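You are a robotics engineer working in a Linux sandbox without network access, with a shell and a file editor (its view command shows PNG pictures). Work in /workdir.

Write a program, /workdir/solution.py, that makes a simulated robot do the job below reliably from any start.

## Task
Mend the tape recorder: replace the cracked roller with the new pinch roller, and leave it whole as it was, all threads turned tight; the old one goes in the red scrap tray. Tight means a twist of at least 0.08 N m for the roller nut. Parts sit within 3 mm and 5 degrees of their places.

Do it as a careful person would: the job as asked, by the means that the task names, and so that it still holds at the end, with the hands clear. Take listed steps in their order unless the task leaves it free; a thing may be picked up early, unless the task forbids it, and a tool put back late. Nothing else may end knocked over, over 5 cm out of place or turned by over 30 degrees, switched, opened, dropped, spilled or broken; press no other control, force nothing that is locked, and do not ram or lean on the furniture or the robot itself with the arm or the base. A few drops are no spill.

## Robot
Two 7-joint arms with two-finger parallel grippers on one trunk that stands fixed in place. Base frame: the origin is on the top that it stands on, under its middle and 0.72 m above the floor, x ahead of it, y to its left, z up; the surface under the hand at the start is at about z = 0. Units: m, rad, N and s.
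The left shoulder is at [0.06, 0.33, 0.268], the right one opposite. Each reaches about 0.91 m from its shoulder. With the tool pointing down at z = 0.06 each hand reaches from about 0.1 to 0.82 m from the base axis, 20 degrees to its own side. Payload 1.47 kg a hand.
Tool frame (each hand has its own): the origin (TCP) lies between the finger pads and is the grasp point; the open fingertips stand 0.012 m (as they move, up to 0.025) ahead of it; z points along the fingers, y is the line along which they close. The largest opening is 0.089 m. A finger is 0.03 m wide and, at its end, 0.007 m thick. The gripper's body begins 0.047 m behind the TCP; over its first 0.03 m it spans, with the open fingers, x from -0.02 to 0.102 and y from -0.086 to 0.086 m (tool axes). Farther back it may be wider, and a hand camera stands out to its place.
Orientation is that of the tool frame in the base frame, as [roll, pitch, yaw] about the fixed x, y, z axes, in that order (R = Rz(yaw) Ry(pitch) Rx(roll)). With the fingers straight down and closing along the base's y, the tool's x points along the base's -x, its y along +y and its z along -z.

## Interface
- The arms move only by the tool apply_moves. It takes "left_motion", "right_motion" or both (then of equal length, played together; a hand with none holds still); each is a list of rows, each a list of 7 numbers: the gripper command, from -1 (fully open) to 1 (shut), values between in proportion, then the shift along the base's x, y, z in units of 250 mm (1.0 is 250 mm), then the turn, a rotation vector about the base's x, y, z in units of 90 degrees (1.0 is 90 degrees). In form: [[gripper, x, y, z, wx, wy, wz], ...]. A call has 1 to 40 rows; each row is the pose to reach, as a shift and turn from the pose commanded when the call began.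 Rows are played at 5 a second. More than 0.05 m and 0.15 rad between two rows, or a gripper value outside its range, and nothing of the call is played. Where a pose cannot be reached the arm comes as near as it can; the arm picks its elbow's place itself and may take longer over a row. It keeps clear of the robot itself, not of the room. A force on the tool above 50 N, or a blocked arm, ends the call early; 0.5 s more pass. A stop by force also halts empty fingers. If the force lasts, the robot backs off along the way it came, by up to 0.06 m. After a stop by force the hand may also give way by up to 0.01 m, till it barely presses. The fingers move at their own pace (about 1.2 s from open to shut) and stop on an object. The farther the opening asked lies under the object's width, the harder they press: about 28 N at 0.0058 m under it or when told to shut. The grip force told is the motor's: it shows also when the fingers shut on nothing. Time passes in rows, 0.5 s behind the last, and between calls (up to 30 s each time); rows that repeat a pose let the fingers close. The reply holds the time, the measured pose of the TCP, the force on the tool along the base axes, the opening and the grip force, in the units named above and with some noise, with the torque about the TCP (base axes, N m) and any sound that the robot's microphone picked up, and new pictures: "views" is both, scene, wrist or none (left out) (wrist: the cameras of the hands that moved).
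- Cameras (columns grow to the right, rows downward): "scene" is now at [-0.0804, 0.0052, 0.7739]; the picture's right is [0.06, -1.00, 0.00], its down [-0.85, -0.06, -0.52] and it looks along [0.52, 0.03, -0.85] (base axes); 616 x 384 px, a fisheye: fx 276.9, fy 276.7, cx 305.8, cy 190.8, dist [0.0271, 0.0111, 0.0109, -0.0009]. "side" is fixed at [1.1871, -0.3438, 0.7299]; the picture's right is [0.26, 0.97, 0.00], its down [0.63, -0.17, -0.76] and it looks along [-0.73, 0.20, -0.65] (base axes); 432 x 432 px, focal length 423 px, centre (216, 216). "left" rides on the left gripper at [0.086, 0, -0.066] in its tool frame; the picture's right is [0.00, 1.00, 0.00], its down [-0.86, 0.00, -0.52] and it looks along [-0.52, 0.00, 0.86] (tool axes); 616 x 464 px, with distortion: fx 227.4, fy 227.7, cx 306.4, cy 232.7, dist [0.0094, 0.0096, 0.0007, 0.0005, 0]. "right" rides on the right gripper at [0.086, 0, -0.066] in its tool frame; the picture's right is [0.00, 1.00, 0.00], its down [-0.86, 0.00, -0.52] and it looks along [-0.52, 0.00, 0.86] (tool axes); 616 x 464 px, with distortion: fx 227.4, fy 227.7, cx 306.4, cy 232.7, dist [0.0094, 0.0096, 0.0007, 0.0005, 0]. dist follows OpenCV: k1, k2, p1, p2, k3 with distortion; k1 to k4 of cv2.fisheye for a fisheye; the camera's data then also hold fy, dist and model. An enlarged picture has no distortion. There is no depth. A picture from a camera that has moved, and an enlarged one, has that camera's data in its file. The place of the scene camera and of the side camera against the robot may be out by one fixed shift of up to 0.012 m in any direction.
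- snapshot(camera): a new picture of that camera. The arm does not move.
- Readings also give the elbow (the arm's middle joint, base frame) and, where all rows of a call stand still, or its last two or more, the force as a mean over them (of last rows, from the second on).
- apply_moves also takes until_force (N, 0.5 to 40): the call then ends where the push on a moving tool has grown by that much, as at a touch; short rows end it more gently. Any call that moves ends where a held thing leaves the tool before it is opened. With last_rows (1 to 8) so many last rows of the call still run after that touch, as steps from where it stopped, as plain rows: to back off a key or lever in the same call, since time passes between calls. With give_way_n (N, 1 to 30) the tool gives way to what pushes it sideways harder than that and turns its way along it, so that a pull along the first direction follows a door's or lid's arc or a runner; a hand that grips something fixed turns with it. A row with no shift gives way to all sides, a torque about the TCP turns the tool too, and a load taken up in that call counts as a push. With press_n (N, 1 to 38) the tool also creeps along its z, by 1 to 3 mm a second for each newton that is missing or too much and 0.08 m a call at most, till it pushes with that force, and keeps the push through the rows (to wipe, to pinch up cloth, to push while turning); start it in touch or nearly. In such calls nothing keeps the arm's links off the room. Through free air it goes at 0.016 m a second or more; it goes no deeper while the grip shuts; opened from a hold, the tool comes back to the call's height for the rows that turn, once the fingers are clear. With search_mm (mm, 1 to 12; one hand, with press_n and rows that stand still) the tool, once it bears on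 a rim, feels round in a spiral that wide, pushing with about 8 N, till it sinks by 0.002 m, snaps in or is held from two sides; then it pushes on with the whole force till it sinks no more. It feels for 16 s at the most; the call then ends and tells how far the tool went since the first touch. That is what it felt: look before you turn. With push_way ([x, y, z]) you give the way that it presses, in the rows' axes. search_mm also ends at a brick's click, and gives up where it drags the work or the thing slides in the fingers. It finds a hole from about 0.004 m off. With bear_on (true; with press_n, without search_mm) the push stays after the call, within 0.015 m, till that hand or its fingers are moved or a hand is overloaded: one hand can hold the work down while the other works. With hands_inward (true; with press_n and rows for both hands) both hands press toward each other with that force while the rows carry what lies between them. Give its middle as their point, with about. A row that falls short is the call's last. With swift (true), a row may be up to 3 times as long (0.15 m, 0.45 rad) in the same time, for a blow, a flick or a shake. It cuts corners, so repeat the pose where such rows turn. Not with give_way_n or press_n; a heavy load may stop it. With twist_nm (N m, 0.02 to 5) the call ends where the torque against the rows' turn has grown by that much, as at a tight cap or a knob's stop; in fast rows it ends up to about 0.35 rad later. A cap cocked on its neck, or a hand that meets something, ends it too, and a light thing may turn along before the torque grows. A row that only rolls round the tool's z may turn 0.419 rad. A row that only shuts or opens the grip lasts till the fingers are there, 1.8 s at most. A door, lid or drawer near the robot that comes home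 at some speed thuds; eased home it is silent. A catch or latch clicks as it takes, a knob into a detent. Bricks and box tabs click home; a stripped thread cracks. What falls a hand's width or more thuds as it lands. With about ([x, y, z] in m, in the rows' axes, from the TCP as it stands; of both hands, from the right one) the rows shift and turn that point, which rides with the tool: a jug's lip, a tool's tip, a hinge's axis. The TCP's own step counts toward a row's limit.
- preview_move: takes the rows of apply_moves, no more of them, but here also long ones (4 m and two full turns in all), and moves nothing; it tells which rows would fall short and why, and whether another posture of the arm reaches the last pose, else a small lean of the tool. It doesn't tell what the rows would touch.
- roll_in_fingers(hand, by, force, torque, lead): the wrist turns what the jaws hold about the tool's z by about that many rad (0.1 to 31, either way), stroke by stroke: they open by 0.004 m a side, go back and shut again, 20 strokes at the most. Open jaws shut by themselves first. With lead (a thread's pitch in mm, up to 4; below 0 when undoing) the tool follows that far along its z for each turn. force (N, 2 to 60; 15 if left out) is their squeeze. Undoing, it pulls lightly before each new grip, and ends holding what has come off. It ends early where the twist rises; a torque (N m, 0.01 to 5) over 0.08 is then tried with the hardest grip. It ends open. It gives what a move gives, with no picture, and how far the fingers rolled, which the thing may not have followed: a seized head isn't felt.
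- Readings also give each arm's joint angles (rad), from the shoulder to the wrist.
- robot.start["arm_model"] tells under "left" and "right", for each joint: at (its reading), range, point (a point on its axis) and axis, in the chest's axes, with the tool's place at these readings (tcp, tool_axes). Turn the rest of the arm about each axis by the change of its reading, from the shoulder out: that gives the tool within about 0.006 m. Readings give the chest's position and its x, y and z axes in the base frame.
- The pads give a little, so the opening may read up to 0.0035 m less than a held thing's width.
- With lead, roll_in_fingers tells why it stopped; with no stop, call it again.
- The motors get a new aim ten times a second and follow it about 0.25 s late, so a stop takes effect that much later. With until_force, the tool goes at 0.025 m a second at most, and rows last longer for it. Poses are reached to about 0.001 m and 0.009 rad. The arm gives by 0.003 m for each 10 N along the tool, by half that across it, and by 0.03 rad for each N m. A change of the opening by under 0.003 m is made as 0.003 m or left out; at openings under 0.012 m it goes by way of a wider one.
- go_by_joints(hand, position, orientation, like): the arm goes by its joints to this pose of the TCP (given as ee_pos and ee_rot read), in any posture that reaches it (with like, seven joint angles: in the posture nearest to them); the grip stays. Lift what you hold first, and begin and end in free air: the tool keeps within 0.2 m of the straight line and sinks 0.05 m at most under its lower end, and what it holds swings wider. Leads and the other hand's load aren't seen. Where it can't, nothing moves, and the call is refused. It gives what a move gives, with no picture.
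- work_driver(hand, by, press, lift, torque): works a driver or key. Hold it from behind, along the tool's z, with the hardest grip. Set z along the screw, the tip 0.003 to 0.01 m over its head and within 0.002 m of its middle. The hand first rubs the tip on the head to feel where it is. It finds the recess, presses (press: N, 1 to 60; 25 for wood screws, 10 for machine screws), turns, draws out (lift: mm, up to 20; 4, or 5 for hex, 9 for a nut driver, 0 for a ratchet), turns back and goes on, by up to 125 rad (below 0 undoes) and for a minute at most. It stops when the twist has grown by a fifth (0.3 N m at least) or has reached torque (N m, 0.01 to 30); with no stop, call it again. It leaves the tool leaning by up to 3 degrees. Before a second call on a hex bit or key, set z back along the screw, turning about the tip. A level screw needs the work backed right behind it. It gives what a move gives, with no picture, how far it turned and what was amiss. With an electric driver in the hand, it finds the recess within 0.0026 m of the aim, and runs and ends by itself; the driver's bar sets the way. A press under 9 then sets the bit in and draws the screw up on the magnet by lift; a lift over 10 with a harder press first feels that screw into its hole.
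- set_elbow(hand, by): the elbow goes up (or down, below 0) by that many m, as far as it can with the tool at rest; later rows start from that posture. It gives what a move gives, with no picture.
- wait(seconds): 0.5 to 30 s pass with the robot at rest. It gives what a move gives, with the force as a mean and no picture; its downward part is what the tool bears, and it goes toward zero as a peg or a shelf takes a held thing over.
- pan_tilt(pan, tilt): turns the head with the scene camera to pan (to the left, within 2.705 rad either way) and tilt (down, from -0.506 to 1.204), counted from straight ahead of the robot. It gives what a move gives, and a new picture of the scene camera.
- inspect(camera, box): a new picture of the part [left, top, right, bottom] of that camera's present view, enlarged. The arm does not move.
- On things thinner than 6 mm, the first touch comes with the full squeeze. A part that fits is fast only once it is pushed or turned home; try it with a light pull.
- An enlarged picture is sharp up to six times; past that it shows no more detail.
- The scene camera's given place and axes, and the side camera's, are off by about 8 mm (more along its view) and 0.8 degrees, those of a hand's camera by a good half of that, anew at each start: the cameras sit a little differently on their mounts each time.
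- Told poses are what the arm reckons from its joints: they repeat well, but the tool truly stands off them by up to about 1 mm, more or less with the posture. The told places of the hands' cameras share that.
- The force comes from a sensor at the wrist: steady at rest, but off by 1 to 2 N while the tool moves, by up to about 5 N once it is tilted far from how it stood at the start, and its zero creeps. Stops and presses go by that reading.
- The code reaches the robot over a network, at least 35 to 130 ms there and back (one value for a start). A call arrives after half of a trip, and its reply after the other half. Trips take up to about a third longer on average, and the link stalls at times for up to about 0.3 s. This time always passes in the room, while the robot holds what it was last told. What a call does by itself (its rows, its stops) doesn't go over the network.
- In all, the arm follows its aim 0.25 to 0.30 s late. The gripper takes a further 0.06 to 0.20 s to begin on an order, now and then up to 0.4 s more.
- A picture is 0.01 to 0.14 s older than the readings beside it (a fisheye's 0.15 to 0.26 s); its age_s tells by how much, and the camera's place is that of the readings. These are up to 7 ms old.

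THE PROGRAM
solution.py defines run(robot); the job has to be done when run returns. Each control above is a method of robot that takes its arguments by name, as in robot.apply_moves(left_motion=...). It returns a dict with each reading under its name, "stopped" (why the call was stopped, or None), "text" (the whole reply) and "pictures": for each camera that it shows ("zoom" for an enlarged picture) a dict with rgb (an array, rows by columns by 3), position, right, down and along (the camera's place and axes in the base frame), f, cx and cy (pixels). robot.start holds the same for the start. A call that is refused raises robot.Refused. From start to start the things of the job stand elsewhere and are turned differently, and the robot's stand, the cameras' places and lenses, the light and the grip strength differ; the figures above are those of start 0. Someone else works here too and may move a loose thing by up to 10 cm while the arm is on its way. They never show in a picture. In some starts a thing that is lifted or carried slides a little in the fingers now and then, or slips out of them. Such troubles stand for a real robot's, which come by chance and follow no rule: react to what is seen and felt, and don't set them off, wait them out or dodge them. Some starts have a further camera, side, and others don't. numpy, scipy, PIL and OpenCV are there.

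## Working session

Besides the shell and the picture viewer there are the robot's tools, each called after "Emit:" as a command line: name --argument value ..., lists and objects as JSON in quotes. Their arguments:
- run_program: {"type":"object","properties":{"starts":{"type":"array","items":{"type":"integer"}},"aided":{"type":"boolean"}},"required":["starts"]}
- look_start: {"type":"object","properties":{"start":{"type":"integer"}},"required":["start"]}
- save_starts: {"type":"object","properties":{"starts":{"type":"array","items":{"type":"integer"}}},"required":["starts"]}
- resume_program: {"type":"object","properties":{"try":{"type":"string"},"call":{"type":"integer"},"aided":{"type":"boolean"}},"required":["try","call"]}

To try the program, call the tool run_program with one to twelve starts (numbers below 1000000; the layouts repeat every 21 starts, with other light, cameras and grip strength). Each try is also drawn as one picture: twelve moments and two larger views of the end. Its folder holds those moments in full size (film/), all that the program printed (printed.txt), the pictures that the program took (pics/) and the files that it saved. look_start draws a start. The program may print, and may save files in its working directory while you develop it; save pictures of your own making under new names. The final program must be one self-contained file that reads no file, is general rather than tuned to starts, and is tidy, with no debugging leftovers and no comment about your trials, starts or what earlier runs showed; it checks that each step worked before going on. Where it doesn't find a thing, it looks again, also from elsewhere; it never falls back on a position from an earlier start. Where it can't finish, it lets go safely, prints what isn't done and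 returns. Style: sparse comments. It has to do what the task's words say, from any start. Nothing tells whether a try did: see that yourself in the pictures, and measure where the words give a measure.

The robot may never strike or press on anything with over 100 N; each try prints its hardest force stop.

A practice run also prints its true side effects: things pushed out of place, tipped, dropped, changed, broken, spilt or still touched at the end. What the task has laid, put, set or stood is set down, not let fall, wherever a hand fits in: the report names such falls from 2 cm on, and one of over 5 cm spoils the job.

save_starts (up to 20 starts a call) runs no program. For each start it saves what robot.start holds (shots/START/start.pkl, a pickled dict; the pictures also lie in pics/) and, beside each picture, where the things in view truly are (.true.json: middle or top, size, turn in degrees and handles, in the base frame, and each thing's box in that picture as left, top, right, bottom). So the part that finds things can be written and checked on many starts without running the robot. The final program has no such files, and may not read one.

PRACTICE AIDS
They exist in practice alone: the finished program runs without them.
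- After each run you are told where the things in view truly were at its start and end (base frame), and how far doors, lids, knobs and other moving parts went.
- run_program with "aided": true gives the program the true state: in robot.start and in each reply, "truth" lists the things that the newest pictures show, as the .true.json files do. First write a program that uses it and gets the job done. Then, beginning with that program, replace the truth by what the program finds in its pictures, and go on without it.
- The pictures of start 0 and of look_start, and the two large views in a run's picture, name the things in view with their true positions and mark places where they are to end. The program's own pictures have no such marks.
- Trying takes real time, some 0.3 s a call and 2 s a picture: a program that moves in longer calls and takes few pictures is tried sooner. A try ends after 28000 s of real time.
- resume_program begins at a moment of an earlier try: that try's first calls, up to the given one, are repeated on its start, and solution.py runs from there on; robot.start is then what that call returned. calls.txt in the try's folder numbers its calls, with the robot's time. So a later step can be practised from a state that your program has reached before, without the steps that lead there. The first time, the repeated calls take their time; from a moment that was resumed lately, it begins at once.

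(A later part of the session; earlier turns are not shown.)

```bash
cd /workdir && cat dev/b_arm.py && cat dev/z_debug.py && cat dev/sum.sh && cat dev/off.py && cat dev/m.py
```

```text
# ---------------------------------------------------------------- the arm

MAX_WRIST = 130 * DEG


def pointing_down(position, yaw, tilt=(0, 0, 0)):
    """A tool pose with the fingers down and the hand's camera out toward yaw, then tilted."""
    return Pose(position, spin(tilt) @ spin(yaw * UP) @ np.diag([1.0, -1.0, -1.0]))


def tilt_and_yaw(tool):
    tilt = swing(-UP, tool.R[:, 2])
    return tilt, Pose(R=spin(-tilt) @ tool.R).yaw


class Arm:
    def __init__(self, robot, side):
        self.robot, self.side = robot, side
        self.shoulder = np.add(robot.start["chest position"], robot.start["arm_model"][side]["point"][0])
        self.heard = ""
        self.note(robot.start)
        self.aim, self.opening = self.tool, self.gap

    def note(self, reply):
        side, self.stopped = self.side, reply["stopped"] or ""
        self.tool = Pose(reply[f"{side}_ee_pos"], Rotation.from_euler("xyz", reply[f"{side}_ee_rot"]).as_matrix())
        self.gap = reply[f"{side}_finger_gap"]
        self.force = np.array(reply.get(f"{side}_mean force") or reply[f"{side}_wrist_force"])
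        self.twist = reply[f"{side}_moment"][2]
        self.heard += str(reply.get("heard") or "")
        self.wrist = reply[f"{side}_joint angles"][6] * np.sign(self.shoulder[1])
        return reply

    def bearing(self, point):
        return np.arctan2(*(point - self.shoulder)[1::-1])

    def wrist_for(self, pose):
        """About where the last joint will stand at a pose, counted from the middle of its range."""
        turn = tilt_and_yaw(pose)[1] - tilt_and_yaw(self.tool)[1]
        return wrap(self.wrist + turn - self.bearing(pose.p) + self.bearing(self.tool.p))

    def with_wrist(self, pose, wrist):
        """The pose turned about its z so that the last joint stands there."""
        return Pose(pose.p, pose.R @ spin((self.wrist_for(pose) - wrist) * UP))

    def eased(self, pose, limit=MAX_WRIST):
        return self.with_wrist(pose, np.clip(self.wrist_for(pose), -limit, limit))

    def reaches(self, pose):
        flange = pose.local(self.shoulder) + (0, 0, 0.2467)
        stretch = np.hypot(np.hypot(*flange[:2]) - 0.076, flange[2])
        return stretch < 0.63 and pose.R[2, 2] < -0.6 and abs(self.wrist_for(pose)) <= MAX_WRIST

    def line(self, start, goal, step=0.04):
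        (tilt, yaw), (end_tilt, _) = tilt_and_yaw(start), tilt_and_yaw(goal)
        turn = wrap(self.bearing(goal.p) - self.bearing(start.p)) + self.wrist_for(goal) - self.wrist_for(start)
        count = int(max(np.linalg.norm(goal.p - start.p) / step,
                        (abs(turn) + np.linalg.norm(end_tilt - tilt)) / 0.14)) + 1
        return [pointing_down(start.p + t * (goal.p - start.p), yaw + t * turn, tilt + t * (end_tilt - tilt))
                for t in np.arange(1, count + 1) / count]

    def play(self, poses, **options):
        """Pass through the poses. Tells whether the last was reached."""
        command = float(np.clip(1 - 2 * self.opening / FULL_GAP, -1, 1))
        size = 40 if options else 20
        for first in range(0, len(poses), size):
            batch = poses[first:first + size]
            rows = [[command, *((pose.p - self.aim.p) / 0.25).tolist(),
                     *(spin_of(pose.R @ self.aim.R.T) / (np.pi / 2)).tolist()] for pose in batch]
            reply = self.note(self.robot.apply_moves(**{f"{self.side}_motion": rows}, **options))
            if self.stopped or "out of reach" in reply["text"]:
                self.aim = self.tool
                return False
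            self.aim = batch[-1]
        return True

    def move(self, *goals, step=0.04):
        """Go through free air in straight lines. Tells whether it got there."""
        poses = []
        for goal in goals:
            poses += self.line(poses[-1] if poses else self.aim, goal, step)
        if not self.play(poses + poses[-1:]):
            return False
        # Rows count from the commanded pose, which is only known through the readings.
        off, turn = self.tool.p - self.aim.p, spin_of(self.tool.R @ self.aim.R.T)
        share = 0.4 if np.linalg.norm(off) < 0.0012 and np.linalg.norm(turn) < 0.012 else 1.0
        self.aim = self.aim.moved(share * off, share * turn)
        return True

    def feel(self, goal, force, step=0.002):
        """Go toward goal until the push has grown by force. Tells whether it was stopped."""
        arrived = self.play(self.line(self.aim, goal, step), until_force=force)
        if not arrived and not self.stopped:
            raise Setback("the hand fell short of its way")
        return not arrived

    def seek_hole(self):
        """Feel round in a small spiral until the load sinks, and follow it down."""
        self.play([self.aim] * 3, press_n=6, search_mm=2)
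        self.aim = self.tool

    def set_fingers(self, opening):
        self.opening = opening
        self.play([self.aim] * 3)

    def roll(self, **options):
        """Turn what lies between the fingers. Gives the reason for a stop."""
        self.note(self.robot.roll_in_fingers(hand=self.side, **options))
        self.aim, self.opening = self.tool, self.gap
        return self.stopped

    def park(self):
        rest = np.array([0.36, np.sign(self.shoulder[1]) * 0.38, 0.4])
        self.move(self.eased(self.aim.raised(max(0, 0.3 - self.aim.p[2]))), self.eased(pointing_down(rest, self.bearing(rest))))


# ---- dev only
import time as _time, traceback as _tb
np.set_printoptions(precision=1, suppress=True, linewidth=200)
_run = run
DROP, DROP_MAX, DROP_PARTS = 0.6, 3, ('head cover', 'roller nut', 'new roller', 'cracked roller')
class _Log:
    def __init__(s, r): s._r = r; s.start = r.start; s.Refused = r.Refused; s.n = 0; s.truth = None
    def maybe_drop(s, name, k):
        j = _J and _J[0]
        if not (DROP and name == 'apply_moves' and len(k) == 1 and j and j.held): return
        (key, rows), = k.items()
        if np.abs(rows[-1][1:4]).max() * 250 < 30 or j.held.name not in DROP_PARTS: return
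        if 'rng' not in _Log.__dict__: _Log.rng = np.random.default_rng(int(abs(j.recorder.p[0]) * 1e7)); _Log.drops = {}
        length = np.linalg.norm(np.diff([[0, 0, 0]] + [r[1:4] for r in rows], axis=0), axis=1).sum() * 0.25
        if _Log.drops.get(j.held.name, 0) >= DROP_MAX or _Log.rng.random() > DROP * min(1, length / 0.2): return
        _Log.drops[j.held.name] = _Log.drops.get(j.held.name, 0) + 1
        i = int(_Log.rng.integers(0, max(1, len(rows) - 2)))
        rows = [list(r) for r in rows[:i + 4]]
        for r in rows[i:]: r[0] = float(1 - 2 * (j.held.width + 0.005) / FULL_GAP)
        s._r.apply_moves(**{key: rows + rows[-1:] * 2}); s.n += 1
        r = s._r.apply_moves(**{key: [[1, 0, 0, 0, 0, 0, 0]] * 3}, views='both'); r['stopped'] = 'made drop'
        nm = {'new roller': 'pinch roller'}.get(j.held.name, j.held.name)
        th = r['truth']['things'] if isinstance(r.get('truth'), dict) else r.get('truth') or []
        print('DROP', j.held.name, 'row', i, 'of', len(k[key]), [(j.recorder.local(t['centre']).round(3).tolist(), t.get('tilt'), t.get('yaw')) for t in th if t['name'] == nm and 'centre' in t])
        return r
    def __getattr__(s, name):
        def call(**k):
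            r = s.maybe_drop(name, k) or getattr(s._r, name)(**k); s.n += 1
            side = k.get('hand') or ('left' if 'left_motion' in k else 'right' if 'right_motion' in k else None)
            if r.get('truth'): s.truth = r['truth']['things'] if isinstance(r['truth'], dict) else r['truth']
            if side:
                extra = [l.replace('hand out of reach, approached as far as the arm can', 'SHORT')[:160] for l in r['text'].split('\n') if not (l.startswith(('left_', 'right_', 'time_s', 'chest', 'head pan')) or 'joints allow' in l or 'changed by as much' in l)]
                rows = k.get(side + '_motion')
                opts = {a: b for a, b in k.items() if not a.endswith('motion') and a != 'hand'}
                p = np.array(r[side + '_ee_pos'])
                if _J and _J[0].recorder: p = _J[0].recorder.local(p)
                print(f"   #{s.n} t={r['time_s']} {name[:4]} {len(rows) if rows else ''} {opts or ''} p={p*1000} F={r[side+'_wrist_force']} Mz={r[side+'_moment'][2]} gap={r[side+'_finger_gap']} j7={r[side+'_joint angles'][6]} el={r[side+'_elbow'][2]:.2f}", extra or '')
            return r
        return call
_J = []
def _truth(j, part):
    nm = {'new roller': 'pinch roller', 'scrap tray': 'red scrap tray'}.get(part.name, part.name)
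    return [f"T{j.recorder.local(t['centre']) * 1000} {t.get('tilt')}" for t in (j.robot.truth or []) if t['name'] == nm and 'centre' in t]
_confirm = Bench.confirm
def confirm(self, part, guess):
    got = []
    _a = View.agreement
    def ag(v, e):
        r = _a(v, e); got.append(int(100 * r[1]) if len(got) % 4 else f'{r[0]:.2f}'); len(got) % 4 == 1 and got.append(int(100 * r[1])); return r
    _w = View.warmth
    def wa(v, e):
        r = _w(v, e); got.append(round(float(r), 2)); return r
    View.agreement, View.warmth = ag, wa
    pose = _confirm(self, part, guess)
    View.agreement, View.warmth = _a, _w
    L = self.recorder.local
    extra = ''
    if pose and part is self.held:
        g = self.arm.tool.inv() @ pose; extra = f"grip {g.p*1000} {swing(-UP, g.R[:, 2])/DEG}"
    print(f"  #{self.robot.n} confirm {part.name} guess {L(guess.p)*1000} ->", pose and f"{L(pose.p)*1000} tilt {pose.tilt/DEG:.1f} yaw {wrap(pose.yaw-self.recorder.yaw)/DEG:.1f}", got, extra, _truth(self, part) or '')
    return pose
Bench.confirm = confirm
_track = Bench.track
def track(self, view, edges, play):
    pose = _track(self, view, edges, play)
    print(f"  #{self.robot.n} track", pose and f"{pose.p*1000} {pose.yaw/DEG:.2f} {np.round(view.agreement(placed(edges, pose)), 2).tolist()}")
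    return pose
Bench.track = track
_sweep = sweep
def sweep(view, edges, centre, radius, *a):
    r = _sweep(view, edges, centre, radius, *a)
    if radius > 0.05: print('    sweep', [(round(float(s), 2), (_J[0].recorder.local(p.p) if _J[0].recorder else p.p).round(3).tolist()) for s, p in r])
    return r
_survey = Bench.survey
def survey(self):
    _survey(self); print('  survey', self.arm.side, self.recorder.p * 1000, round(self.recorder.yaw / DEG, 2), 'mount', self.mount.p * 1000, spin_of(self.mount.R) / DEG * 10)
Bench.survey = survey
_roomiest = Bench.roomiest
def roomiest(self, tools, part, extra=None):
    t = _time.process_time(); i = _roomiest(self, tools, part, extra); T = tools[i]
    print(f"  plan {part.name} p={self.recorder.local(T.p)*1000} yaw_r={wrap(tilt_and_yaw(T)[1]-self.recorder.yaw)/DEG:.0f} wrist={self.arm.wrist_for(T)/DEG:.0f} tilt={T.tilt/DEG:.0f} crowd={self.crowding(T.at(hand_points(open_gap(part))), part):.2f} extra={extra and round(float(extra[i]),2)} cpu={_time.process_time()-t:.1f}")
    return i
Bench.roomiest = roomiest
_init = Bench.__init__
def init(self, robot): _init(self, robot); _J[:] = [self]
Bench.__init__ = init
def run(robot):
    _J.clear(); t = _time.time()
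    try: _run(_Log(robot))
    except Exception: _tb.print_exc(file=__import__('sys').stdout)
    print('real', round(_time.time() - t)); print(' ' * 4000)
#!/bin/sh
cd /workdir
for d in runs/$1_*; do echo "== $d $(grep -c '^done' $d/printed.txt) done; min $(grep -o 'el=[0-9.]*' $d/printed.txt | sort | head -1); $(grep -c plan $d/printed.txt) plans; $(grep -c search_mm $d/printed.txt) searches; $(grep real $d/printed.txt)"; grep -n -E "DROP|setback|NOT DONE|Traceback|Error|thud|crack$" $d/printed.txt | cut -c1-220
grep -E "confirm.* grip " $d/printed.txt | python3 -c "
import sys,re
for l in sys.stdin:
    m=re.search(r'grip \[(.*?)\] \[(.*?)\]',l); g=[float(x) for x in m[1].split()]
    if g[2]>(41 if 'cover' in l else 30.5): print('   slid', l.split('guess')[0].strip(), m[0])
"; grep -E "confirm.*-> None" $d/printed.txt | cut -c1-200; done
# offline helpers
import json,glob,os
exec(open('/workdir/dev/a_vision.py').read())
np.set_printoptions(precision=2,suppress=True,linewidth=200)
def pic(path):
    d=json.load(open(path+'.json')); d['rgb']=cv2.imread(path+'.png')[...,::-1].copy(); return d
def draw(view,edges,name,scale=2,crop=None):
    im=cv2.resize(view.lens['rgb'][...,::-1].copy(),None,fx=scale,fy=scale,interpolation=cv2.INTER_CUBIC)
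    shown,found,uv,n=view.edges_near(edges,2.5)
    pr=view.project(edges[:,:3])
    for s,f,a,b in zip(shown,found,pr,uv):
        ok=f and np.linalg.norm(a-b)<1.5
        cv2.circle(im,tuple(((a+0.5)*scale-0.5).round().astype(int).tolist()),1,(255,0,0) if not s else (0,255,0) if ok else (0,0,255),-1)
    if crop: im=im[crop[1]*scale:crop[3]*scale,crop[0]*scale:crop[2]*scale]
    if name: cv2.imwrite(name,im)
    return im
C=Pose((0.086,0,-0.066),np.column_stack([[0,1,0],[-0.856,0,-0.517],[-0.517,0,0.856]]))
import sys,cv2,numpy as np
# montage: m.py out cols width files...
out,cols,w=sys.argv[1],int(sys.argv[2]),int(sys.argv[3])
ims=[]
for f in sys.argv[4:]:
    i=cv2.imread(f if f.endswith('.png') else f+'.png'); i=cv2.resize(i,(w,w*464//616),interpolation=cv2.INTER_AREA)
    cv2.putText(i,f[-28:],(4,14),0,0.45,(0,255,255),1); ims.append(i)
while len(ims)%cols: ims.append(ims[0]*0)
cv2.imwrite(f'/tmp/v/{out}.png',np.vstack([np.hstack(ims[i:i+cols]) for i in range(0,len(ims),cols)]))
```

```bash
cd /workdir && cat dev/c_job.py
```

```text
# ---------------------------------------------------------------- the bench

TURNS = np.arange(0, 360, 7.5) * DEG
LEANS = np.array([0, -7, 7, -14, 14, -21, 21, -28, 28, -35, 35]) * DEG
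LOOKOUTS = [(0, -0.04), (-0.24, 0), (0.24, 0), (-0.12, -0.2), (0.12, -0.2), (-0.12, 0.15), (0.12, 0.15),
            (-0.36, -0.12), (0.36, -0.12)]


class Bench:
    """Finds and handles the things with one hand. places holds their poses in the recorder's frame."""

    def __init__(self, robot):
        self.robot = robot
        self.arms = [Arm(robot, side) for side in ("left", "right")]
        self.arm = self.recorder = self.lens = self.held = self.grip = None
        self.mount, self.places = Pose(), {}

    # -- seeing

    def place_of(self, part):
        return self.arm.tool @ self.grip if part is self.held else self.recorder @ self.places[part]

    def view(self, picture, sought=None, told=None):
        blinds = [(self.arm.tool, b) for b in [PALM, *finger_boxes(self.arm.gap)]]
        blinds.append((self.recorder, CASE))
        for part in self.places:
            if part is not sought and (part is self.held or part is COVER):
                blinds.append((self.place_of(part), part.box))
        return View(picture, self.mount, blinds, told)

    def snapshot(self, sought=None):
        side = self.arm.side
        picture = self.robot.snapshot(camera=side)["pictures"][side]
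        self.lens = picture, self.arm.tool.inv() @ camera_pose(picture)
        return self.view(picture, sought)

    def outlook(self, sought):
        """What the hand's camera covers from where it is now, without a new picture."""
        picture, in_tool = self.lens
        return self.view(picture, sought, self.arm.tool @ in_tool)

    def close_up(self, part, pose):
        if not part.round:
            return self.snapshot(part)
        outlook, middle = self.outlook(part), pose.at(part.box.mean(0))
        size = np.array(outlook.rgb.shape[1::-1])
        half = size / 2 * max(1 / 6, 0.06 / outlook.pixel_at(middle) / size[0])
        centre = np.clip(outlook.project(middle), half, size - half)
        frame = np.round([*(centre - half), *(centre + half)]).astype(int).tolist()
        return self.view(self.robot.inspect(camera=self.arm.side, box=frame)["pictures"]["zoom"], part)

    def slides(self):
        """The poses to which the held part may have slid between the fingers."""
        pads = Pose((0, 0, fingertip(self.held.width) - 0.005))
        return [self.arm.tool @ pads @ Pose((x / 1000, 0, z / 1000), spin((0, turn * DEG, 0))) @ pads.inv() @ self.grip
                for x, z, turn in product(range(-8, 9), range(-6, 13), range(-12, 13, 2))]

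    def confirm(self, part, guess):
        """Look closely for a part near guess. Gives its pose, or None."""
        view = self.close_up(part, guess)
        if part is self.held:
            starts = view.likeliest(part.face, self.slides(), 0.0005, 3)
        elif part.round:
            starts = [sweep(view, part.face, guess.p, 0.012, 0.0004)[0][1]]
        else:
            starts = [sweep(view, part.face, guess.p, 0.012, 0.001, guess.yaw + np.arange(-10, 11) * DEG)[0][1]]
        tilt, turn = (0 if part is TRAY else 0.1), (0 if part.round else 0.05)
        best, most = None, 0.55
        for start in (*starts, guess):
            pose = fit([view], part.edges, start, (0.005, 0.005, 0.001 + tilt / 20, tilt, tilt, turn), 0.002)
            (shown, rim), (_, core), (_, whole) = (view.agreement(placed(edges, pose))
                                                   for edges in (part.rim, part.core, part.edges))
            if shown > 0.4 and min(rim, core) > 0.3 and whole > most:
                best, most = pose, whole
        if best and part.tint:
            points, low, high = part.tint
            if not low <= view.warmth(best.at(points)) <= high:
                return None
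        return best

    def sightings(self, part, view):
        """The likeliest poses of a part in a wide picture."""
        cell, yaws = (0.001, [0.0]) if part.round else (0.002, np.arange(-90, 90, 3) * DEG)
        if part in self.places:
            yaws = np.add(yaws, self.place_of(part).yaw)
        below = self.arm.tool.p * (1, 1, 0) + BOARD_TOP * UP
        found = sweep(view, part.face, below, 0.24, cell, yaws, 3)
        if part is not TRAY:
            for level in (DECK_TOP + 0.002, NUT_SEAT.p[2]):
                found += sweep(view, part.face, self.recorder.p + level * UP, 0.15, cell, yaws, 2)
        return [pose for score, pose in sorted(found, key=lambda pair: -pair[0])[:3] if score > 0.3]

    def vantage(self, point, height, wrist=0.0):
        """A pose at that height that points at point, leaning outward as far as the reach needs."""
        outward = spin(self.arm.bearing(point) * UP)[:, 0]
        for lean in np.arange(0, 50, 5) * DEG:
            rise = height - point[2]
            pose = self.arm.with_wrist(pointing_down(point + rise * (UP - np.tan(lean) * outward), 0,
                                                     lean * np.cross(outward, UP)), wrist)
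            if self.arm.reaches(pose):
                break
        return pose

    def search(self, part, start):
        lookouts = sorted((self.recorder @ flat(x, y) for x, y in LOOKOUTS), key=lambda p: apart(p, start))
        for height, wrist in ((0.21, 0.0), (0.26, 100 * DEG), (0.24, -100 * DEG)):
            for lookout in [start, *lookouts]:
                self.travel(self.vantage(lookout.p, height, wrist), exact=False)
                for guess in self.sightings(part, self.snapshot(part)):
                    pose = self.confirm(part, guess)
                    if pose:
                        return pose
        raise Setback(f"the {part.name} was not found")

    def find(self, part, lookout=None):
        """Where a part is now. Looks first where it was last, or else from the lookout."""
        pose = None
        if part in self.places:
            last = self.place_of(part)
            outlook, top = self.outlook(part), last.at(part.rim[:, :3])
            if apart(last, self.arm.tool) > 0.09 or outlook.shows(top).mean() < 0.6:
                self.travel(self.vantage(last.p, max(0.18, last.p[2] + 0.08)), exact=False)
            pose = self.confirm(part, last)
        else:
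            last = self.recorder @ flat(*lookout)
        pose = pose or self.search(part, last)
        if pose.tilt < 4 * DEG:
            pose = flat(*pose.p, pose.yaw)
        self.places[part] = self.recorder.inv() @ pose
        return pose

    def recorder_edges(self):
        covered = apart(self.places[COVER], COVER_SEAT) < 0.01 and self.held is not COVER
        return np.vstack([DECK_EDGES, KEY_EDGES, placed(COVER.rim, self.places[COVER]) if covered else PLATE_EDGES])

    def spot_recorder(self):
        """The recorder's rough pose, by the head's camera."""
        edges = np.vstack([DECK_EDGES, placed(COVER.rim, COVER_SEAT), BOARD_EDGES])
        for pan, tilt in ((0, 0.95), (0.45, 0.9), (-0.45, 0.9), (0, 0.6)):
            view = View(self.robot.pan_tilt(pan=pan, tilt=tilt)["pictures"]["scene"])
            centre = spin(pan * UP) @ (0.47, 0, 0)
            (score, pose), = sweep(view, edges, centre, 0.35, 0.004, np.arange(0, 360, 3) * DEG)
            if score > 0.42:
                return pose
        raise Setback("the tape recorder was not found")

    def survey(self):
        """Find the recorder, choose a hand and fit its camera's mount from views all round."""
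        for arm in self.arms:
            arm.opening = FULL_GAP
            arm.park()
        self.recorder, self.mount, self.places = self.spot_recorder(), Pose(), {COVER: COVER_SEAT}
        ends = self.recorder.at([(-0.24, -0.05, 0), (0.24, 0, 0)])
        self.arm = min(self.arms, key=lambda arm: np.linalg.norm(ends - arm.shoulder, axis=1).max())
        edges, views, poses = self.recorder_edges(), [], []
        for wrist, x, height in ((0, 0, 0.25), (-120, -0.07, 0.22), (-40, 0.05, 0.17), (40, -0.07, 0.22),
                                 (120, 0.05, 0.17)):
            if not self.travel(self.vantage(self.recorder.at((x, -0.04, DECK_TOP)), height, wrist * DEG), exact=False):
                continue
            view = self.snapshot(COVER)
            view.blinds = [blind for blind in view.blinds if blind[1] is not CASE]
            pose = self.track(view, edges, 0.02)
            if pose:
                self.recorder = flat(*pose.p[:2], 0, pose.yaw)
                views.append(view)
                poses.append(pose)
        if len(views) < 4:
            raise Setback("the hand's camera did not make out the tape recorder")
        equations = np.vstack([np.hstack([np.eye(3)[:, :2], -view.told.R]) for view in views])
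        x, y, *shift = np.linalg.lstsq(equations, np.hstack([pose.p for pose in poses]), rcond=None)[0]
        for view in views:
            view.mount = Pose(shift)
        self.recorder = fit(views, edges, flat(x, y, 0, poses[-1].yaw), (0.01, 0.01, 0, 0, 0, 0.05), 0.004,
                            mount_play=(0.01, 0.01, 0.01, 0.01, 0.01, 0.01))
        self.mount = views[0].mount
        if min(view.agreement(placed(edges, self.recorder))[1] for view in views) < 0.45:
            raise Setback("the views of the tape recorder do not agree")

    def track(self, view, edges, play):
        """The recorder's pose in a picture, sought near the known one and then farther off."""
        pose = self.recorder
        for far in (False, True):
            if far:
                (_, pose), = sweep(view, edges, pose.p * (1, 1, 0), 0.12, 0.002,
                                   self.recorder.yaw + np.arange(-30, 31, 1.5) * DEG)
            pose = fit([view], edges, pose, (0.02, 0.02, play, 0, 0, 0.05), 0.003 + play / 4)
            shown, fitting = view.agreement(placed(edges, pose))
            if shown > 0.25 and fitting > 0.55:
                return pose
        return None

    def refit(self):
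        pose = self.track(self.snapshot(self.held is not COVER and COVER), self.recorder_edges(), 0.002)
        if not pose:
            raise Setback("the tape recorder was not made out")
        self.recorder = pose

    def measure_grip(self):
        """See how the held part sits in the fingers. Tells whether that worked."""
        pose = self.confirm(self.held, self.place_of(self.held))
        if pose:
            self.grip = self.arm.tool.inv() @ pose
        return pose is not None

    # -- planning

    def obstacles(self, but):
        solids = [(self.recorder, b) for b in [CASE, *FITTINGS]]
        for part in self.places:
            if part is not but:
                solids += [(self.place_of(part), b) for b in (TRAY_SOLIDS if part is TRAY else [part.box])]
        return solids

    def crowding(self, points, but):
        """Grows as sets of points come near to things or into them."""
        cost = 0
        for pose, corners in self.obstacles(but):
            room = distance_to_box(pose.local(points), corners).min(-1)
            cost = cost + np.maximum(0, 1 - room / 0.012) ** 2 + 5 * (room < 0.0005)
        return cost

    def roomiest(self, tools, part, extra=None):
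        """The index of the tool pose that suits the arm and leaves the open hand the most room."""
        arm, costs = self.arm, {}
        points = hand_points(open_gap(part))
        for i, tool in enumerate(tools):
            if arm.reaches(tool) and arm.reaches(self.overhead(tool)):
                wrist = arm.wrist_for(tool)
                costs[i] = 2 * tool.tilt + 0.04 * wrist ** 2 + 0.03 * abs(wrist - arm.wrist) + (extra[i] if extra else 0)
        best, least = None, np.inf
        for i in sorted(costs, key=costs.get):
            if costs[i] < least:
                cost = costs[i] + self.crowding(tools[i].at(points), part)
                if cost < least:
                    best, least = i, cost
        if best is None:
            raise Setback(f"the {part.name} or its place is out of reach")
        return best

    def overhead(self, tool):
        """The pose over tool at which hand and load pass over the recorder."""
        hang = 0.03
        if self.held:
            hang = max(hang, tool.p[2] - (tool @ self.grip).at(filled(self.held.box, 1))[:, 2].min())
        return tool.raised(max(0, 0.133 + hang - tool.p[2]))

    # -- moving

    def check_hold(self):
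        part = self.held
        if part and self.arm.gap < part.width - 0.006:
            self.let_go()
            raise Setback(f"the {part.name} slipped out of the fingers")

    def move(self, *goals, exact=True, **options):
        arrived = self.arm.move(*goals, **options)
        if not arrived and self.held:
            self.arm.set_fingers(0)
        self.check_hold()
        if exact and not arrived:
            raise Setback("the hand did not get to its place")
        return arrived

    def travel(self, goal, exact=True):
        """Go to goal over the top of everything. Tells whether it got there."""
        aim = self.arm.aim
        if apart(aim, goal) > 0.006 or np.linalg.norm(spin_of(goal.R @ aim.R.T)) > 0.1:
            above = self.overhead(goal)
            arrived = self.move(self.overhead(aim), above, exact=exact)
            if above.p[2] - goal.p[2] < 0.001 or not arrived:
                return arrived
        return self.move(goal, exact=exact)

    def feel(self, goal, force, step=0.002):
        stopped = self.arm.feel(goal, force, step)
        self.check_hold()
        return stopped

    def straddle(self, part, leans=LEANS):
        """Bring the open fingers round a part, looking at it again just before."""
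        arm, place = self.arm, self.place_of(part)
        turns = TURNS if part.round else (0, np.pi)
        grasps = [grasp(part, turn, lean) for turn in turns for lean in leans]
        for _ in range(4):
            tool = place @ grasps[self.roomiest([place @ g for g in grasps], part)]
            arm.opening = open_gap(part)
            self.travel(tool.raised(0.036))
            planned, place = place, self.find(part)
            if np.linalg.norm(place.p - planned.p) < 0.004:
                break
        else:
            raise Setback(f"the {part.name} does not stay in one place")
        tool = tool.moved(place.p - planned.p, (0 if part.round else wrap(place.yaw - planned.yaw)) * UP)
        self.travel(tool.raised(0.036))
        if self.feel(tool, 5, 0.004) and arm.tool.p[2] > tool.p[2] + 0.003:
            raise Setback(f"the fingers met something on their way round the {part.name}")

    def clasp(self, part):
        self.arm.set_fingers(0)
        if not -0.004 < self.arm.gap - part.width < 0.003:
            raise Setback(f"the {part.name} is not between the fingers")
        self.held, self.grip = part, self.arm.tool.inv() @ self.place_of(part)

    def take(self, part):
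        self.straddle(part)
        self.clasp(part)
        self.move(self.arm.aim.raised(0.036), step=0.004)

    def let_go(self):
        part, self.places[self.held] = self.held, self.recorder.inv() @ self.place_of(self.held)
        self.held = None
        self.arm.set_fingers(open_gap(part))

    def bring(self, targets, height, extra=None):
        """Hold the part at that height over the best of its target poses; gives that target.

        Targets are in the recorder's frame. The grip is measured there, as the part may have slid.
        """
        for _ in range(3):
            tools = [self.recorder @ target @ self.grip.inv() for target in targets]
            best = self.roomiest(tools, self.held, extra)
            self.travel(tools[best].raised(height))
            if not self.measure_grip():
                break
            if (self.place_of(self.held).R[2, 2] > np.cos(6 * DEG)
                    and apart(self.place_of(self.held), self.recorder @ targets[best]) < 0.005):
                break
        return targets[best]

    def tool_for(self, target):
        """The tool pose that brings the held part to a target in the recorder's frame."""
        goal, now = self.recorder @ target, self.place_of(self.held)
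        if self.held.round:
            goal.R = spin(swing(now.R[:, 2], UP)) @ now.R
        return goal @ self.grip.inv()

    def underside(self):
        """The height of the held part's underside."""
        return self.recorder.local(self.place_of(self.held).p)[2]

    def is_down(self, height):
        """Whether the held part's underside is below that height. It may have slid on the way."""
        return self.underside() < height or (self.measure_grip() and self.underside() < height)

    def set_down(self, spots):
        """Set the held part down on the roomiest spot, the earlier ones preferred, and look at it."""
        part, targets, extra = self.held, [], []
        body = filled(part.box + [[0, 0, 0.012], [0, 0, 0]], 0.01)
        for rank, spot in enumerate(spots):
            cost = 0.15 * rank + self.crowding((self.recorder @ spot).at(body), part)
            for turn in TURNS[::2] if part.round else (0, np.pi):
                targets.append(spot @ flat(0, 0, 0, turn))
                extra.append(cost)
        target = self.bring(targets, 0.03, extra)
        tool = self.tool_for(target)
        self.move(tool.raised(0.025))
        touched = self.feel(tool.raised(-0.012), 3, 0.0015)
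        if not touched or not self.is_down(target.p[2] + 0.005):
            raise Setback(f"the place for the {part.name} is not free")
        self.let_go()
        self.move(self.arm.aim.raised(0.045), step=0.015)
        self.find(part)

    def set_aside(self):
        if self.held is COVER:
            self.set_down([flat(x, y, BOARD_TOP) for x in (0.245, -0.245) for y in (0.075, -0.075, 0)])
        else:
            self.set_down([flat(x, -0.04, DECK_TOP) for x in (0.105, -0.105)])

    def slip_on(self, rest):
        """Lower the held part over the spindle to the height where it rests, and let go."""
        part, seat = self.held, flat(*NUT_SEAT.p[:2], rest)
        above = SPINDLE_TOP - rest
        self.bring([seat @ flat(0, 0, 0, turn) for turn in TURNS], above + 0.008)
        for _ in range(3):
            self.refit()
            if not self.measure_grip():
                raise Setback(f"the {part.name} was not made out in the fingers")
            tool = self.tool_for(seat)
            self.move(tool.raised(above + 0.003))
            self.feel(tool.raised(-0.002), 9, 0.0008)
            for _ in ("tip", "shoulder"):
                if not self.is_down(rest + 0.0025):
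                    self.arm.seek_hole()
                    self.check_hold()
            if self.is_down(rest + 0.0025) and apart(self.arm.tool, tool) < 0.003:
                return self.let_go()
            self.move(self.arm.aim.raised(SPINDLE_TOP + 0.008 - self.underside()), step=0.004)
        raise Setback(f"the {part.name} does not go down the spindle")


# ---------------------------------------------------------------- the job

TIGHT = 0.08


class Repair(Bench):
    """Each step first sees how things stand, so it can be taken up again after a setback."""

    def on_spindle(self, part):
        return apart(self.places[part], NUT_SEAT) < 0.0025 and self.places[part].p[2] < SPINDLE_TOP - 0.002

    def seated(self, part, seat, play):
        place = self.places[part]
        return apart(place, seat) < 0.002 and abs(place.p[2] - seat.p[2]) < play and place.tilt < 3 * DEG

    def look_at_spindle(self):
        self.travel(self.vantage(self.recorder.at(NUT_SEAT.p), 0.18), exact=False)
        self.refit()

    def remove_cover(self):
        self.find(TRAY, lookout=(0.24, 0))
        self.find(COVER)
        if self.places[COVER].p[2] > 0.03:
            self.take(COVER)
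            self.set_aside()

    def remove_nut(self):
        self.look_at_spindle()
        self.places.setdefault(NUT, NUT_SEAT)
        self.find(NUT)
        if apart(self.places[NUT], NUT_SEAT) > 0.03:
            return
        if self.on_spindle(NUT):
            self.straddle(NUT, leans=[0])
            self.unscrew()
        else:
            self.take(NUT)
        self.set_aside()

    def unscrew(self):
        grip = self.arm.tool.inv() @ self.place_of(NUT)
        for _ in range(6):
            if "come off" in self.arm.roll(by=-31, lead=-0.8, force=30):
                self.arm.opening, self.held, self.grip = 0, NUT, grip
                self.check_hold()
                self.measure_grip()
                if self.feel(self.arm.eased(self.arm.aim.raised(0.012), 160 * DEG), 8, 0.001):
                    self.let_go()
                    raise Setback("the nut still hangs on its thread")
                return
            self.centre_on_nut()
        raise Setback("the nut does not come off")

    def centre_on_nut(self):
        """Set the open fingers round the nut again, as it has moved along its thread."""
        nut = self.confirm(NUT, self.place_of(NUT))
        if not nut or apart(nut, self.recorder @ NUT_SEAT) > 0.003:
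            raise Setback("the nut is not on the spindle")
        self.places[NUT] = flat(*self.recorder.local(nut.p))
        height = max(nut.p[2], self.recorder.at(NUT_SEAT.p)[2]) + grasp(NUT, 0, 0).p[2]
        self.move(self.arm.eased(pointing_down((*nut.p[:2], height), self.arm.tool.yaw), 150 * DEG))

    def scrap_old_roller(self):
        if OLD_ROLLER not in self.places:
            self.places[OLD_ROLLER] = ROLLER_SEAT
        for _ in range(2):
            self.find(TRAY)
            self.find(OLD_ROLLER)
            if self.in_tray():
                return
            self.take(OLD_ROLLER)
            self.travel(self.vantage(self.place_of(TRAY).p, 0.17), exact=False)
            self.find(TRAY)
            self.set_down([self.places[TRAY] @ flat(0, 0, TRAY_FLOOR)])
        raise Setback("the cracked roller does not lie in the tray")

    def in_tray(self):
        x, y, z = np.abs(self.places[TRAY].local(self.places[OLD_ROLLER].p))
        return x < 0.04 and y < 0.03 and z < 0.012

    def fit_new_roller(self):
        self.find(NEW_ROLLER, lookout=(-0.22, -0.04))
        if not self.seated(NEW_ROLLER, ROLLER_SEAT, 0.002):
            self.take(NEW_ROLLER)
            self.slip_on(ROLLER_SEAT.p[2])
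            self.move(self.arm.aim.raised(0.045), step=0.015)
            self.find(NEW_ROLLER)
        if not self.seated(NEW_ROLLER, ROLLER_SEAT, 0.002):
            raise Setback("the new roller does not sit on its collar")

    def fit_nut(self):
        self.find(NUT)
        if self.on_spindle(NUT):
            self.straddle(NUT, leans=[0])
        else:
            self.take(NUT)
            self.slip_on(THREAD_START)
        for _ in range(6):
            self.centre_on_nut()
            if "twist" in self.arm.roll(by=31, lead=0.8, force=20, torque=1.5 * TIGHT):
                self.centre_on_nut()
                if self.seated(NUT, NUT_SEAT, 0.001) and self.nut_is_tight():
                    self.move(self.arm.aim.raised(0.04), step=0.015)
                    return
        raise Setback("the nut does not turn down tight")

    def nut_is_tight(self):
        """Twist the nut home in small steps and read the torque that it stands."""
        arm = self.arm
        idle, most = arm.twist, 0
        arm.set_fingers(0)
        for _ in range(50):
            arm.play([arm.aim.moved(0, -0.016 * UP)])
            most = max(most, arm.twist - idle)
            if most > 2.5 * TIGHT:
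                break
        arm.set_fingers(open_gap(NUT))
        return most > 1.5 * TIGHT

    def fit_cover(self):
        self.find(COVER)
        self.take(COVER)
        seat = self.bring([COVER_SEAT], 0.04)
        self.refit()
        tool = self.tool_for(seat)
        self.move(tool.raised(0.036))
        self.arm.heard = ""
        self.feel(tool.raised(-0.002), 4, 0.0015)
        if not self.is_down(seat.p[2] + 0.004):
            raise Setback("the cover does not go over the heads")
        self.press_home()
        self.let_go()
        self.move(self.arm.aim.raised(0.05), step=0.015)
        self.refit()
        self.find(COVER)
        if not self.seated(COVER, COVER_SEAT, 0.0012):
            raise Setback("the cover does not sit in its place")

    def press_home(self):
        """Press in small steps, giving way to sideways forces, until the cover snaps in."""
        arm = self.arm
        idle = arm.force
        for _ in range(14):
            push = arm.force - idle
            if "snap" in arm.heard or push[2] > 34 or self.underside() < COVER_SEAT.p[2] - 0.004:
                break
            arm.play([arm.aim.moved([*0.00012 * push[:2], -0.0018])] * 3)
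        arm.play(arm.line(arm.aim, arm.tool, 0.004) + [arm.tool] * 2)
        if "snap" not in arm.heard:
            raise Setback("the cover did not snap in")

    def recover(self):
        """Put down what is held and lift the hand clear."""
        if not self.arm:
            return
        if self.held:
            self.move(self.overhead(self.arm.aim), exact=False)
            self.set_aside()
        self.arm.set_fingers(max(self.arm.gap + 0.006, 0.035))
        self.move(self.overhead(self.arm.aim), exact=False)

    def attempt(self, step):
        for tries in range(6):
            try:
                if tries:
                    self.recover()
                step()
                return True
            except (Setback, self.robot.Refused) as setback:
                print(f"setback: {setback}")
        return False

    def leave(self):
        """Set down whatever is still held, right below if need be, and draw the hand back."""
        def lower():
            if self.held and self.feel(self.arm.eased(self.arm.aim.raised(-self.underside() - 0.005)), 3, 0.005):
                self.let_go()

        if self.arm:
            self.attempt(lower)
            self.arm.park()


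def run(robot):
    repair = Repair(robot)
    steps = [("find the tape recorder", repair.survey),
             ("take the head cover off", repair.remove_cover),
             ("take the roller nut off", repair.remove_nut),
             ("put the cracked roller in the scrap tray", repair.scrap_old_roller),
             ("fit the new roller", repair.fit_new_roller),
             ("screw the roller nut tight", repair.fit_nut),
             ("press the head cover on", repair.fit_cover)]
    while steps and repair.attempt(steps[0][1]):
        print("done:", steps.pop(0)[0])
    repair.leave()
    for text, _ in steps:
        print("NOT DONE:", text)
```

```bash
cd /workdir && ls runs | tail -14 && head -c 7000 runs/027_start209/printed.txt; ls runs/027_start209 runs/027_start209/pics | head -60
```

```text
025_start102
026_start102
027_start200
027_start201
027_start202
027_start203
027_start204
027_start205
027_start206
027_start207
027_start208
027_start209
027_start210
027_start211
   #1 t=4.6 appl 20  p=[352.8 353.  400.3] F=[-0.2, -0.1, 0.0] Mz=0.0 gap=0.0889 j7=-0.312 el=0.54 
   #2 t=6.2 appl 5  p=[359.8 380.3 400.1] F=[0.0, -0.1, 0.2] Mz=0.0 gap=0.0889 j7=0.119 el=0.54 
   #3 t=10.8 appl 20  p=[ 350.7 -310.3  393.5] F=[0.1, -0.1, 0.1] Mz=0.0 gap=0.0889 j7=-0.464 el=0.54 
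   #4 t=12.6 appl 6  p=[ 360.2 -380.3  400.2] F=[0.1, -0.3, -0.2] Mz=0.0 gap=0.0889 j7=-0.01 el=0.55 
    sweep [(0.66, [0.466, 0.092, 0.0])]
   #6 t=18.8 appl 10  p=[ -0.  -39.6 250.2] F=[-0.4, -0.1, 0.1] Mz=0.0 gap=0.0889 j7=-0.119 el=0.56 
    sweep [(0.52, [-0.012, 0.012, 0.0])]
  #7 track [474.4  78.1   3.5] 171.73 [0.68, 0.97]
   #8 t=23.9 appl 16  p=[-70.5 -40.5 219.5] F=[-0.3, 0.0, 0.3] Mz=0.0 gap=0.0889 j7=-2.072 el=0.54 
  #9 track [466.8  79.4   3.8] 171.75 [0.63, 0.97]
   #10 t=27.0 appl 12  p=[ 49.6 -39.5 170.2] F=[0.0, 0.0, -0.1] Mz=-0.01 gap=0.0889 j7=-0.731 el=0.56 
  #11 track [470.6  78.2   3.7] 171.93 [0.46, 0.88]
   #12 t=30.3 appl 13  p=[-69.7 -40.6 219.6] F=[-0.2, 0.1, 0.3] Mz=-0.01 gap=0.0889 j7=0.721 el=0.54 
  #13 track [475.5  81.4   3. ] 171.79 [0.5, 0.92]
   #14 t=33.4 appl 12  p=[ 49.8 -39.6 170.8] F=[-0.4, -0.2, 0.2] Mz=0.0 gap=0.0889 j7=2.08 el=0.56 
  #15 track [472.6  84.9   2.8] 171.85 [0.82, 0.85]
  survey left [470.7  81.5   0. ] 171.42 mount [-1.8 -0.7  4.5] [-7.1  0.6  4.5]
done: find the tape recorder
   #16 t=38.4 appl 20  p=[240.4  -0.3 210.4] F=[0.3, -0.5, -0.2] Mz=-0.01 gap=0.0889 j7=0.058 el=0.53 
    sweep [(0.95, [0.244, -0.038, 0.008]), (0.62, [0.16, -0.19, 0.008]), (0.58, [0.43, 0.154, 0.008])]
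  #18 confirm scrap tray guess [244.1 -38.2   8. ] -> [243.1 -38.1  11.7] tilt 0.0 yaw 180.0 ['1.00', 90, 90, 90, '1.00', 94, 94, 94, 0.45]  ['T[244.3 -39.5  19. ] 0']
   #19 t=41.4 appl 9  p=[ -0.4 -57.9 179.7] F=[-0.3, 0.0, -0.2] Mz=0.0 gap=0.0889 j7=-0.07 el=0.56 
  #20 confirm head cover guess [ -0. -58.  83.] -> [  0.1 -73.6  83. ] tilt 2.4 yaw -0.3 ['0.56', 91, 100, 91, '0.26', 100, 100, 100]  ['T[ -0.8 -57.2 101. ] 0']
  plan head cover p=[  0.1 -73.6 121.6] yaw_r=180 wrist=13 tilt=0 crowd=0.09 extra=None cpu=0.0
   #21 t=43.5 appl 5  p=[  0.2 -74.  162.8] F=[-0.3, 0.0, 0.0] Mz=-0.01 gap=0.0707 j7=0.22 el=0.56 
   #22 t=44.5 appl 2  p=[  0.1 -73.6 157.5] F=[-0.4, 0.1, 0.2] Mz=-0.01 gap=0.0707 j7=0.225 el=0.56 
  #23 confirm head cover guess [  0.1 -73.6  83. ] -> [ -0.1 -69.3  84.5] tilt 6.9 yaw -1.3 ['0.49', 85, 90, 86, '0.25', 84, 0, 83]  ['T[ -0.8 -57.2 101. ] 0']
  plan head cover p=[ -0.  -64.6 122.8] yaw_r=179 wrist=13 tilt=7 crowd=0.00 extra=None cpu=0.0
   #24 t=46.1 appl 4  p=[ -0.1 -64.1 162.7] F=[0.0, 0.3, -0.2] Mz=-0.01 gap=0.0707 j7=0.351 el=0.56 
   #25 t=47.1 appl 2  p=[ -0.1 -64.2 159.2] F=[0.0, 0.3, 0.2] Mz=-0.01 gap=0.0707 j7=0.351 el=0.56 
  #26 confirm head cover guess [ -0.1 -69.3  84.5] -> None ['0.39', 92, 80, 90, '0.29', 93, 76, 87]  ['T[ -0.8 -57.2 101. ] 0']
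   #27 t=49.0 appl 6  p=[  0.2 -70.  210.4] F=[-0.5, -0.1, 0.0] Mz=-0.01 gap=0.0707 j7=-0.106 el=0.56 
    sweep [(0.38, [0.241, -0.256, 0.008]), (0.35, [-0.056, -0.287, 0.008]), (0.34, [-0.007, -0.277, 0.008])]
    sweep [(0.37, [-0.001, -0.077, 0.085]), (0.36, [-0.061, -0.076, 0.085])]
    sweep [(0.44, [-0.081, -0.146, 0.102]), (0.42, [-0.052, -0.141, 0.102])]
  #29 confirm head cover guess [ -81.2 -145.7  102. ] -> [ -83.3 -144.8  102.6] tilt 0.1 yaw 8.5 ['0.77', 96, 31, 62, '0.78', 94, 21, 58]  ['T[ -0.8 -57.2 101. ] 0']
  plan head cover p=[ -83.3 -144.8  141.2] yaw_r=-171 wrist=13 tilt=0 crowd=0.00 extra=None cpu=0.0
   #30 t=51.9 appl 6  p=[ -83.6 -145.   176.8] F=[-0.5, 0.0, 0.1] Mz=-0.01 gap=0.0707 j7=0.112 el=0.54 
  #31 confirm head cover guess [ -83.3 -144.8  102.6] -> [ -83.7 -141.   100.8] tilt 2.1 yaw 8.6 ['0.69', 63, 57, 55, '0.66', 37, 36, 34]  ['T[ -0.8 -57.2 101. ] 0']
  plan head cover p=[ -83.7 -141.   139.4] yaw_r=-171 wrist=7 tilt=0 crowd=0.00 extra=None cpu=0.0
   #32 t=53.0 appl 2  p=[ -83.3 -140.7  176. ] F=[-0.2, 0.1, 0.1] Mz=-0.01 gap=0.0707 j7=0.126 el=0.54 
  #33 confirm head cover guess [ -83.7 -141.   100.8] -> None ['0.92', 48, 53, 47, '0.64', 48, 37, 40]  ['T[ -0.8 -57.2 101. ] 0']
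   #34 t=54.4 appl 3  p=[ -83.1 -141.   210.4] F=[-0.4, -0.2, 0.0] Mz=-0.01 gap=0.0707 j7=0.024 el=0.54 
    sweep [(0.4, [-0.06, -0.158, 0.008]), (0.37, [-0.124, -0.258, 0.008]), (0.37, [-0.187, -0.228, 0.008])]
    sweep [(0.42, [-0.005, -0.098, 0.085]), (0.35, [-0.078, -0.099, 0.085])]
    sweep [(0.4, [-0.033, -0.1, 0.102]), (0.4, [-0.1, -0.167, 0.102])]
  #36 confirm head cover guess [ -5.5 -97.9  85. ] -> [-13.6 -98.9  89.9] tilt 1.3 yaw 0.1 ['0.57', 87, 61, 76, '0.60', 85, 44, 70]  ['T[ -0.8 -57.2 101. ] 0']
setback: the head cover does not stay in one place
   #37 t=56.8 appl 3  p=[ -83.  -141.   209.9] F=[-0.3, -0.1, -0.1] Mz=-0.01 gap=0.0767 j7=0.024 el=0.54 
   #38 t=57.8 appl 2  p=[ -83.  -141.   209.9] F=[-0.1, -0.4, -0.3] Mz=-0.01 gap=0.0767 j7=0.024 el=0.54 
   #39 t=60.6 appl 11  p=[243.1 -37.8 179.4] F=[-0.3, 0.0, 0.2] Mz=-0.01 gap=0.0767 j7=0.199 el=0.51 
  #40 confirm scrap tray guess [243.1 -38.1  11.7] -> [243.5 -40.7  10.3] tilt 0.0 yaw -179.9 ['1.00', 95, 95, 95, '1.00', 88, 88, 88, 0.54]  ['T[244.3 -39.5  19. ] 0']
   #41 t=63.1 appl 9  p=[-14.8 -99.  179.9] F=[-0.3, -0.1, 0.4] Mz=-0.01 gap=0.0767 j7=-0.129 el=0.56 
  #42 confirm head cover guess [-13.6 -98.9  89.9] -> [ -1.  -77.6  91.5] tilt 9.3 yaw 1.7 ['0.48', 85, 66, 83, '0.60', 31, 75, 40]  ['T[ -0.8 -57.2 101. ] 0']
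  plan head cover p=[ -1.7 -83.8 129.6] yaw_r=-178 wrist=14 tilt=9 crowd=0.00 extra=None cpu=0.0
   #43 t=65.3 appl 6  p=[ -2.1 -83.9 165.5] F=[-0.7, -0.5, -0.1] Mz=0.0 gap=0.0707 j7=0.047 el=0.56 
  #44 confirm head cover guess [ -1.  -77.6  91.5] -> [-11.8 -84.5  90. ] tilt 3.0 yaw -0.3 ['0.66', 75, 64, 69, '0.32', 84, 62, 78]  ['T[ -0.8 -57.2 101. ] 0']
  plan head cover p=[-11.8 -84.5 128.6] yaw_r=180 wrist=0 tilt=0 crowd=0.00 extra=None cpu=0.0
   #45 t=66.8 appl 4  p=[-11.5 -84.2 164.5] F=[-0.5, -0.4, -0.2] Mz=-0.01 gap=0.0707 j7=0.188 el=0.56 
  #46 confirm head cover guess [-11.8 -84.5  90. ] -> [-13.6 -81.3  91.4] tilt 3.0 yaw -0.9 ['0.58', 91, 100, 81, '0.54', 79, 76, 71]  ['T[ -0.8 -57.2 101. ] 0']
   #47 t=68.0 appl 2  p=[-13.7 -81.  165.8] F=[-0.3, -0.3, -0.1] Mz=-0.01 gap=0.0707 j7=0.178 el=0.56 
   #48 t=70.5 appl 9 {'until_force': 5} p=[-14.  -81.1 137.1] F=[-0.9, 0.4, 1.4] Mz=-0.04 gap=0.0707 j7=0.155 el=0.55 
setback: the fingers met something on their way round the head cover
   #49 t=71.9 appl 3  p=[-14.  -81.1 137.1] F=[-0.4, -0.2, 0.1] Mz=-0.01 gap=0.0767 j7=0.155 el=0.55 
   #50 t=72.9 appl 2  p=[-13.5 -81.3 163. ] F=[-0.3, -0.3, -0.3] Mz=-0.01 gap=0.0767 j7=0.175 el=0.56 
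   #51 t=75.3 appl 9  p=[244.1 -41.4 179.7] F=[-0.1, 0.0, 0.1] Mz=-0.01 gap=0.0767 j7=0.143 el=0.51 
  #52 confirm scrap tray guess [243.5 -40.7  10.3] -> [243.3 -40.3  10.4] tilt 0.0 yaw -179.9 ['1.00', 97, 97, 97, '1.00', 97, 97, 97, 0.53]  ['T[244.3 -39.5  19. ] 0']
   #53 t=77.8 appl 9  p=[-14.2 -81.1 179.1] F=[-0.2, -0.2, 0.1] Mz=-0.01 gap=0.0767 j7=runs/027_start209:
calls.txt
film
film.png
pics
printed.txt
solution.py

runs/027_start209/pics:
000_left.json
000_left.png
000_right.json
000_right.png
000_scene.json
000_scene.png
000_side.json
000_side.png
007_scene.json
007_scene.png
010_left.json
010_left.png
013_left.json
013_left.png
015_left.json
015_left.png
018_left.json
018_left.png
020_left.json
020_left.png
023_left.json
023_left.png
024_left.json
024_left.png
026_left.json
026_left.png
030_left.json
030_left.png
033_left.json
033_left.png
036_left.json
036_left.png
037_left.json
037_left.png
039_left.json
039_left.png
041_left.json
041_left.png
044_left.json
044_left.png
045_left.json
045_left.png
050_left.json
050_left.png
052_left.json
052_left.png
054_left.json
054_left.png
057_left.json
057_left.png
064_left.json
```

```bash
cd /workdir && mkdir -p /tmp/v && P=runs/027_start209/pics; python3 dev/m.py a 2 800 $P/026_left $P/030_left $P/033_left $P/010_left; cat $P/026_left.json | head -c 800
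```

```text
{"position": [0.5561, 0.0983, 0.2451], "right": [-0.4701, -0.8826, -0.0039], "down": [-0.7547, 0.3997, 0.5203], "along": [-0.4577, 0.2475, -0.854], "f": 227.4, "cx": 306.4, "cy": 232.7, "fy": 227.7, "dist": [0.0094, 0.0096, 0.0007, 0.0005, 0], "model": "radial", "age_s": 0.02}
```

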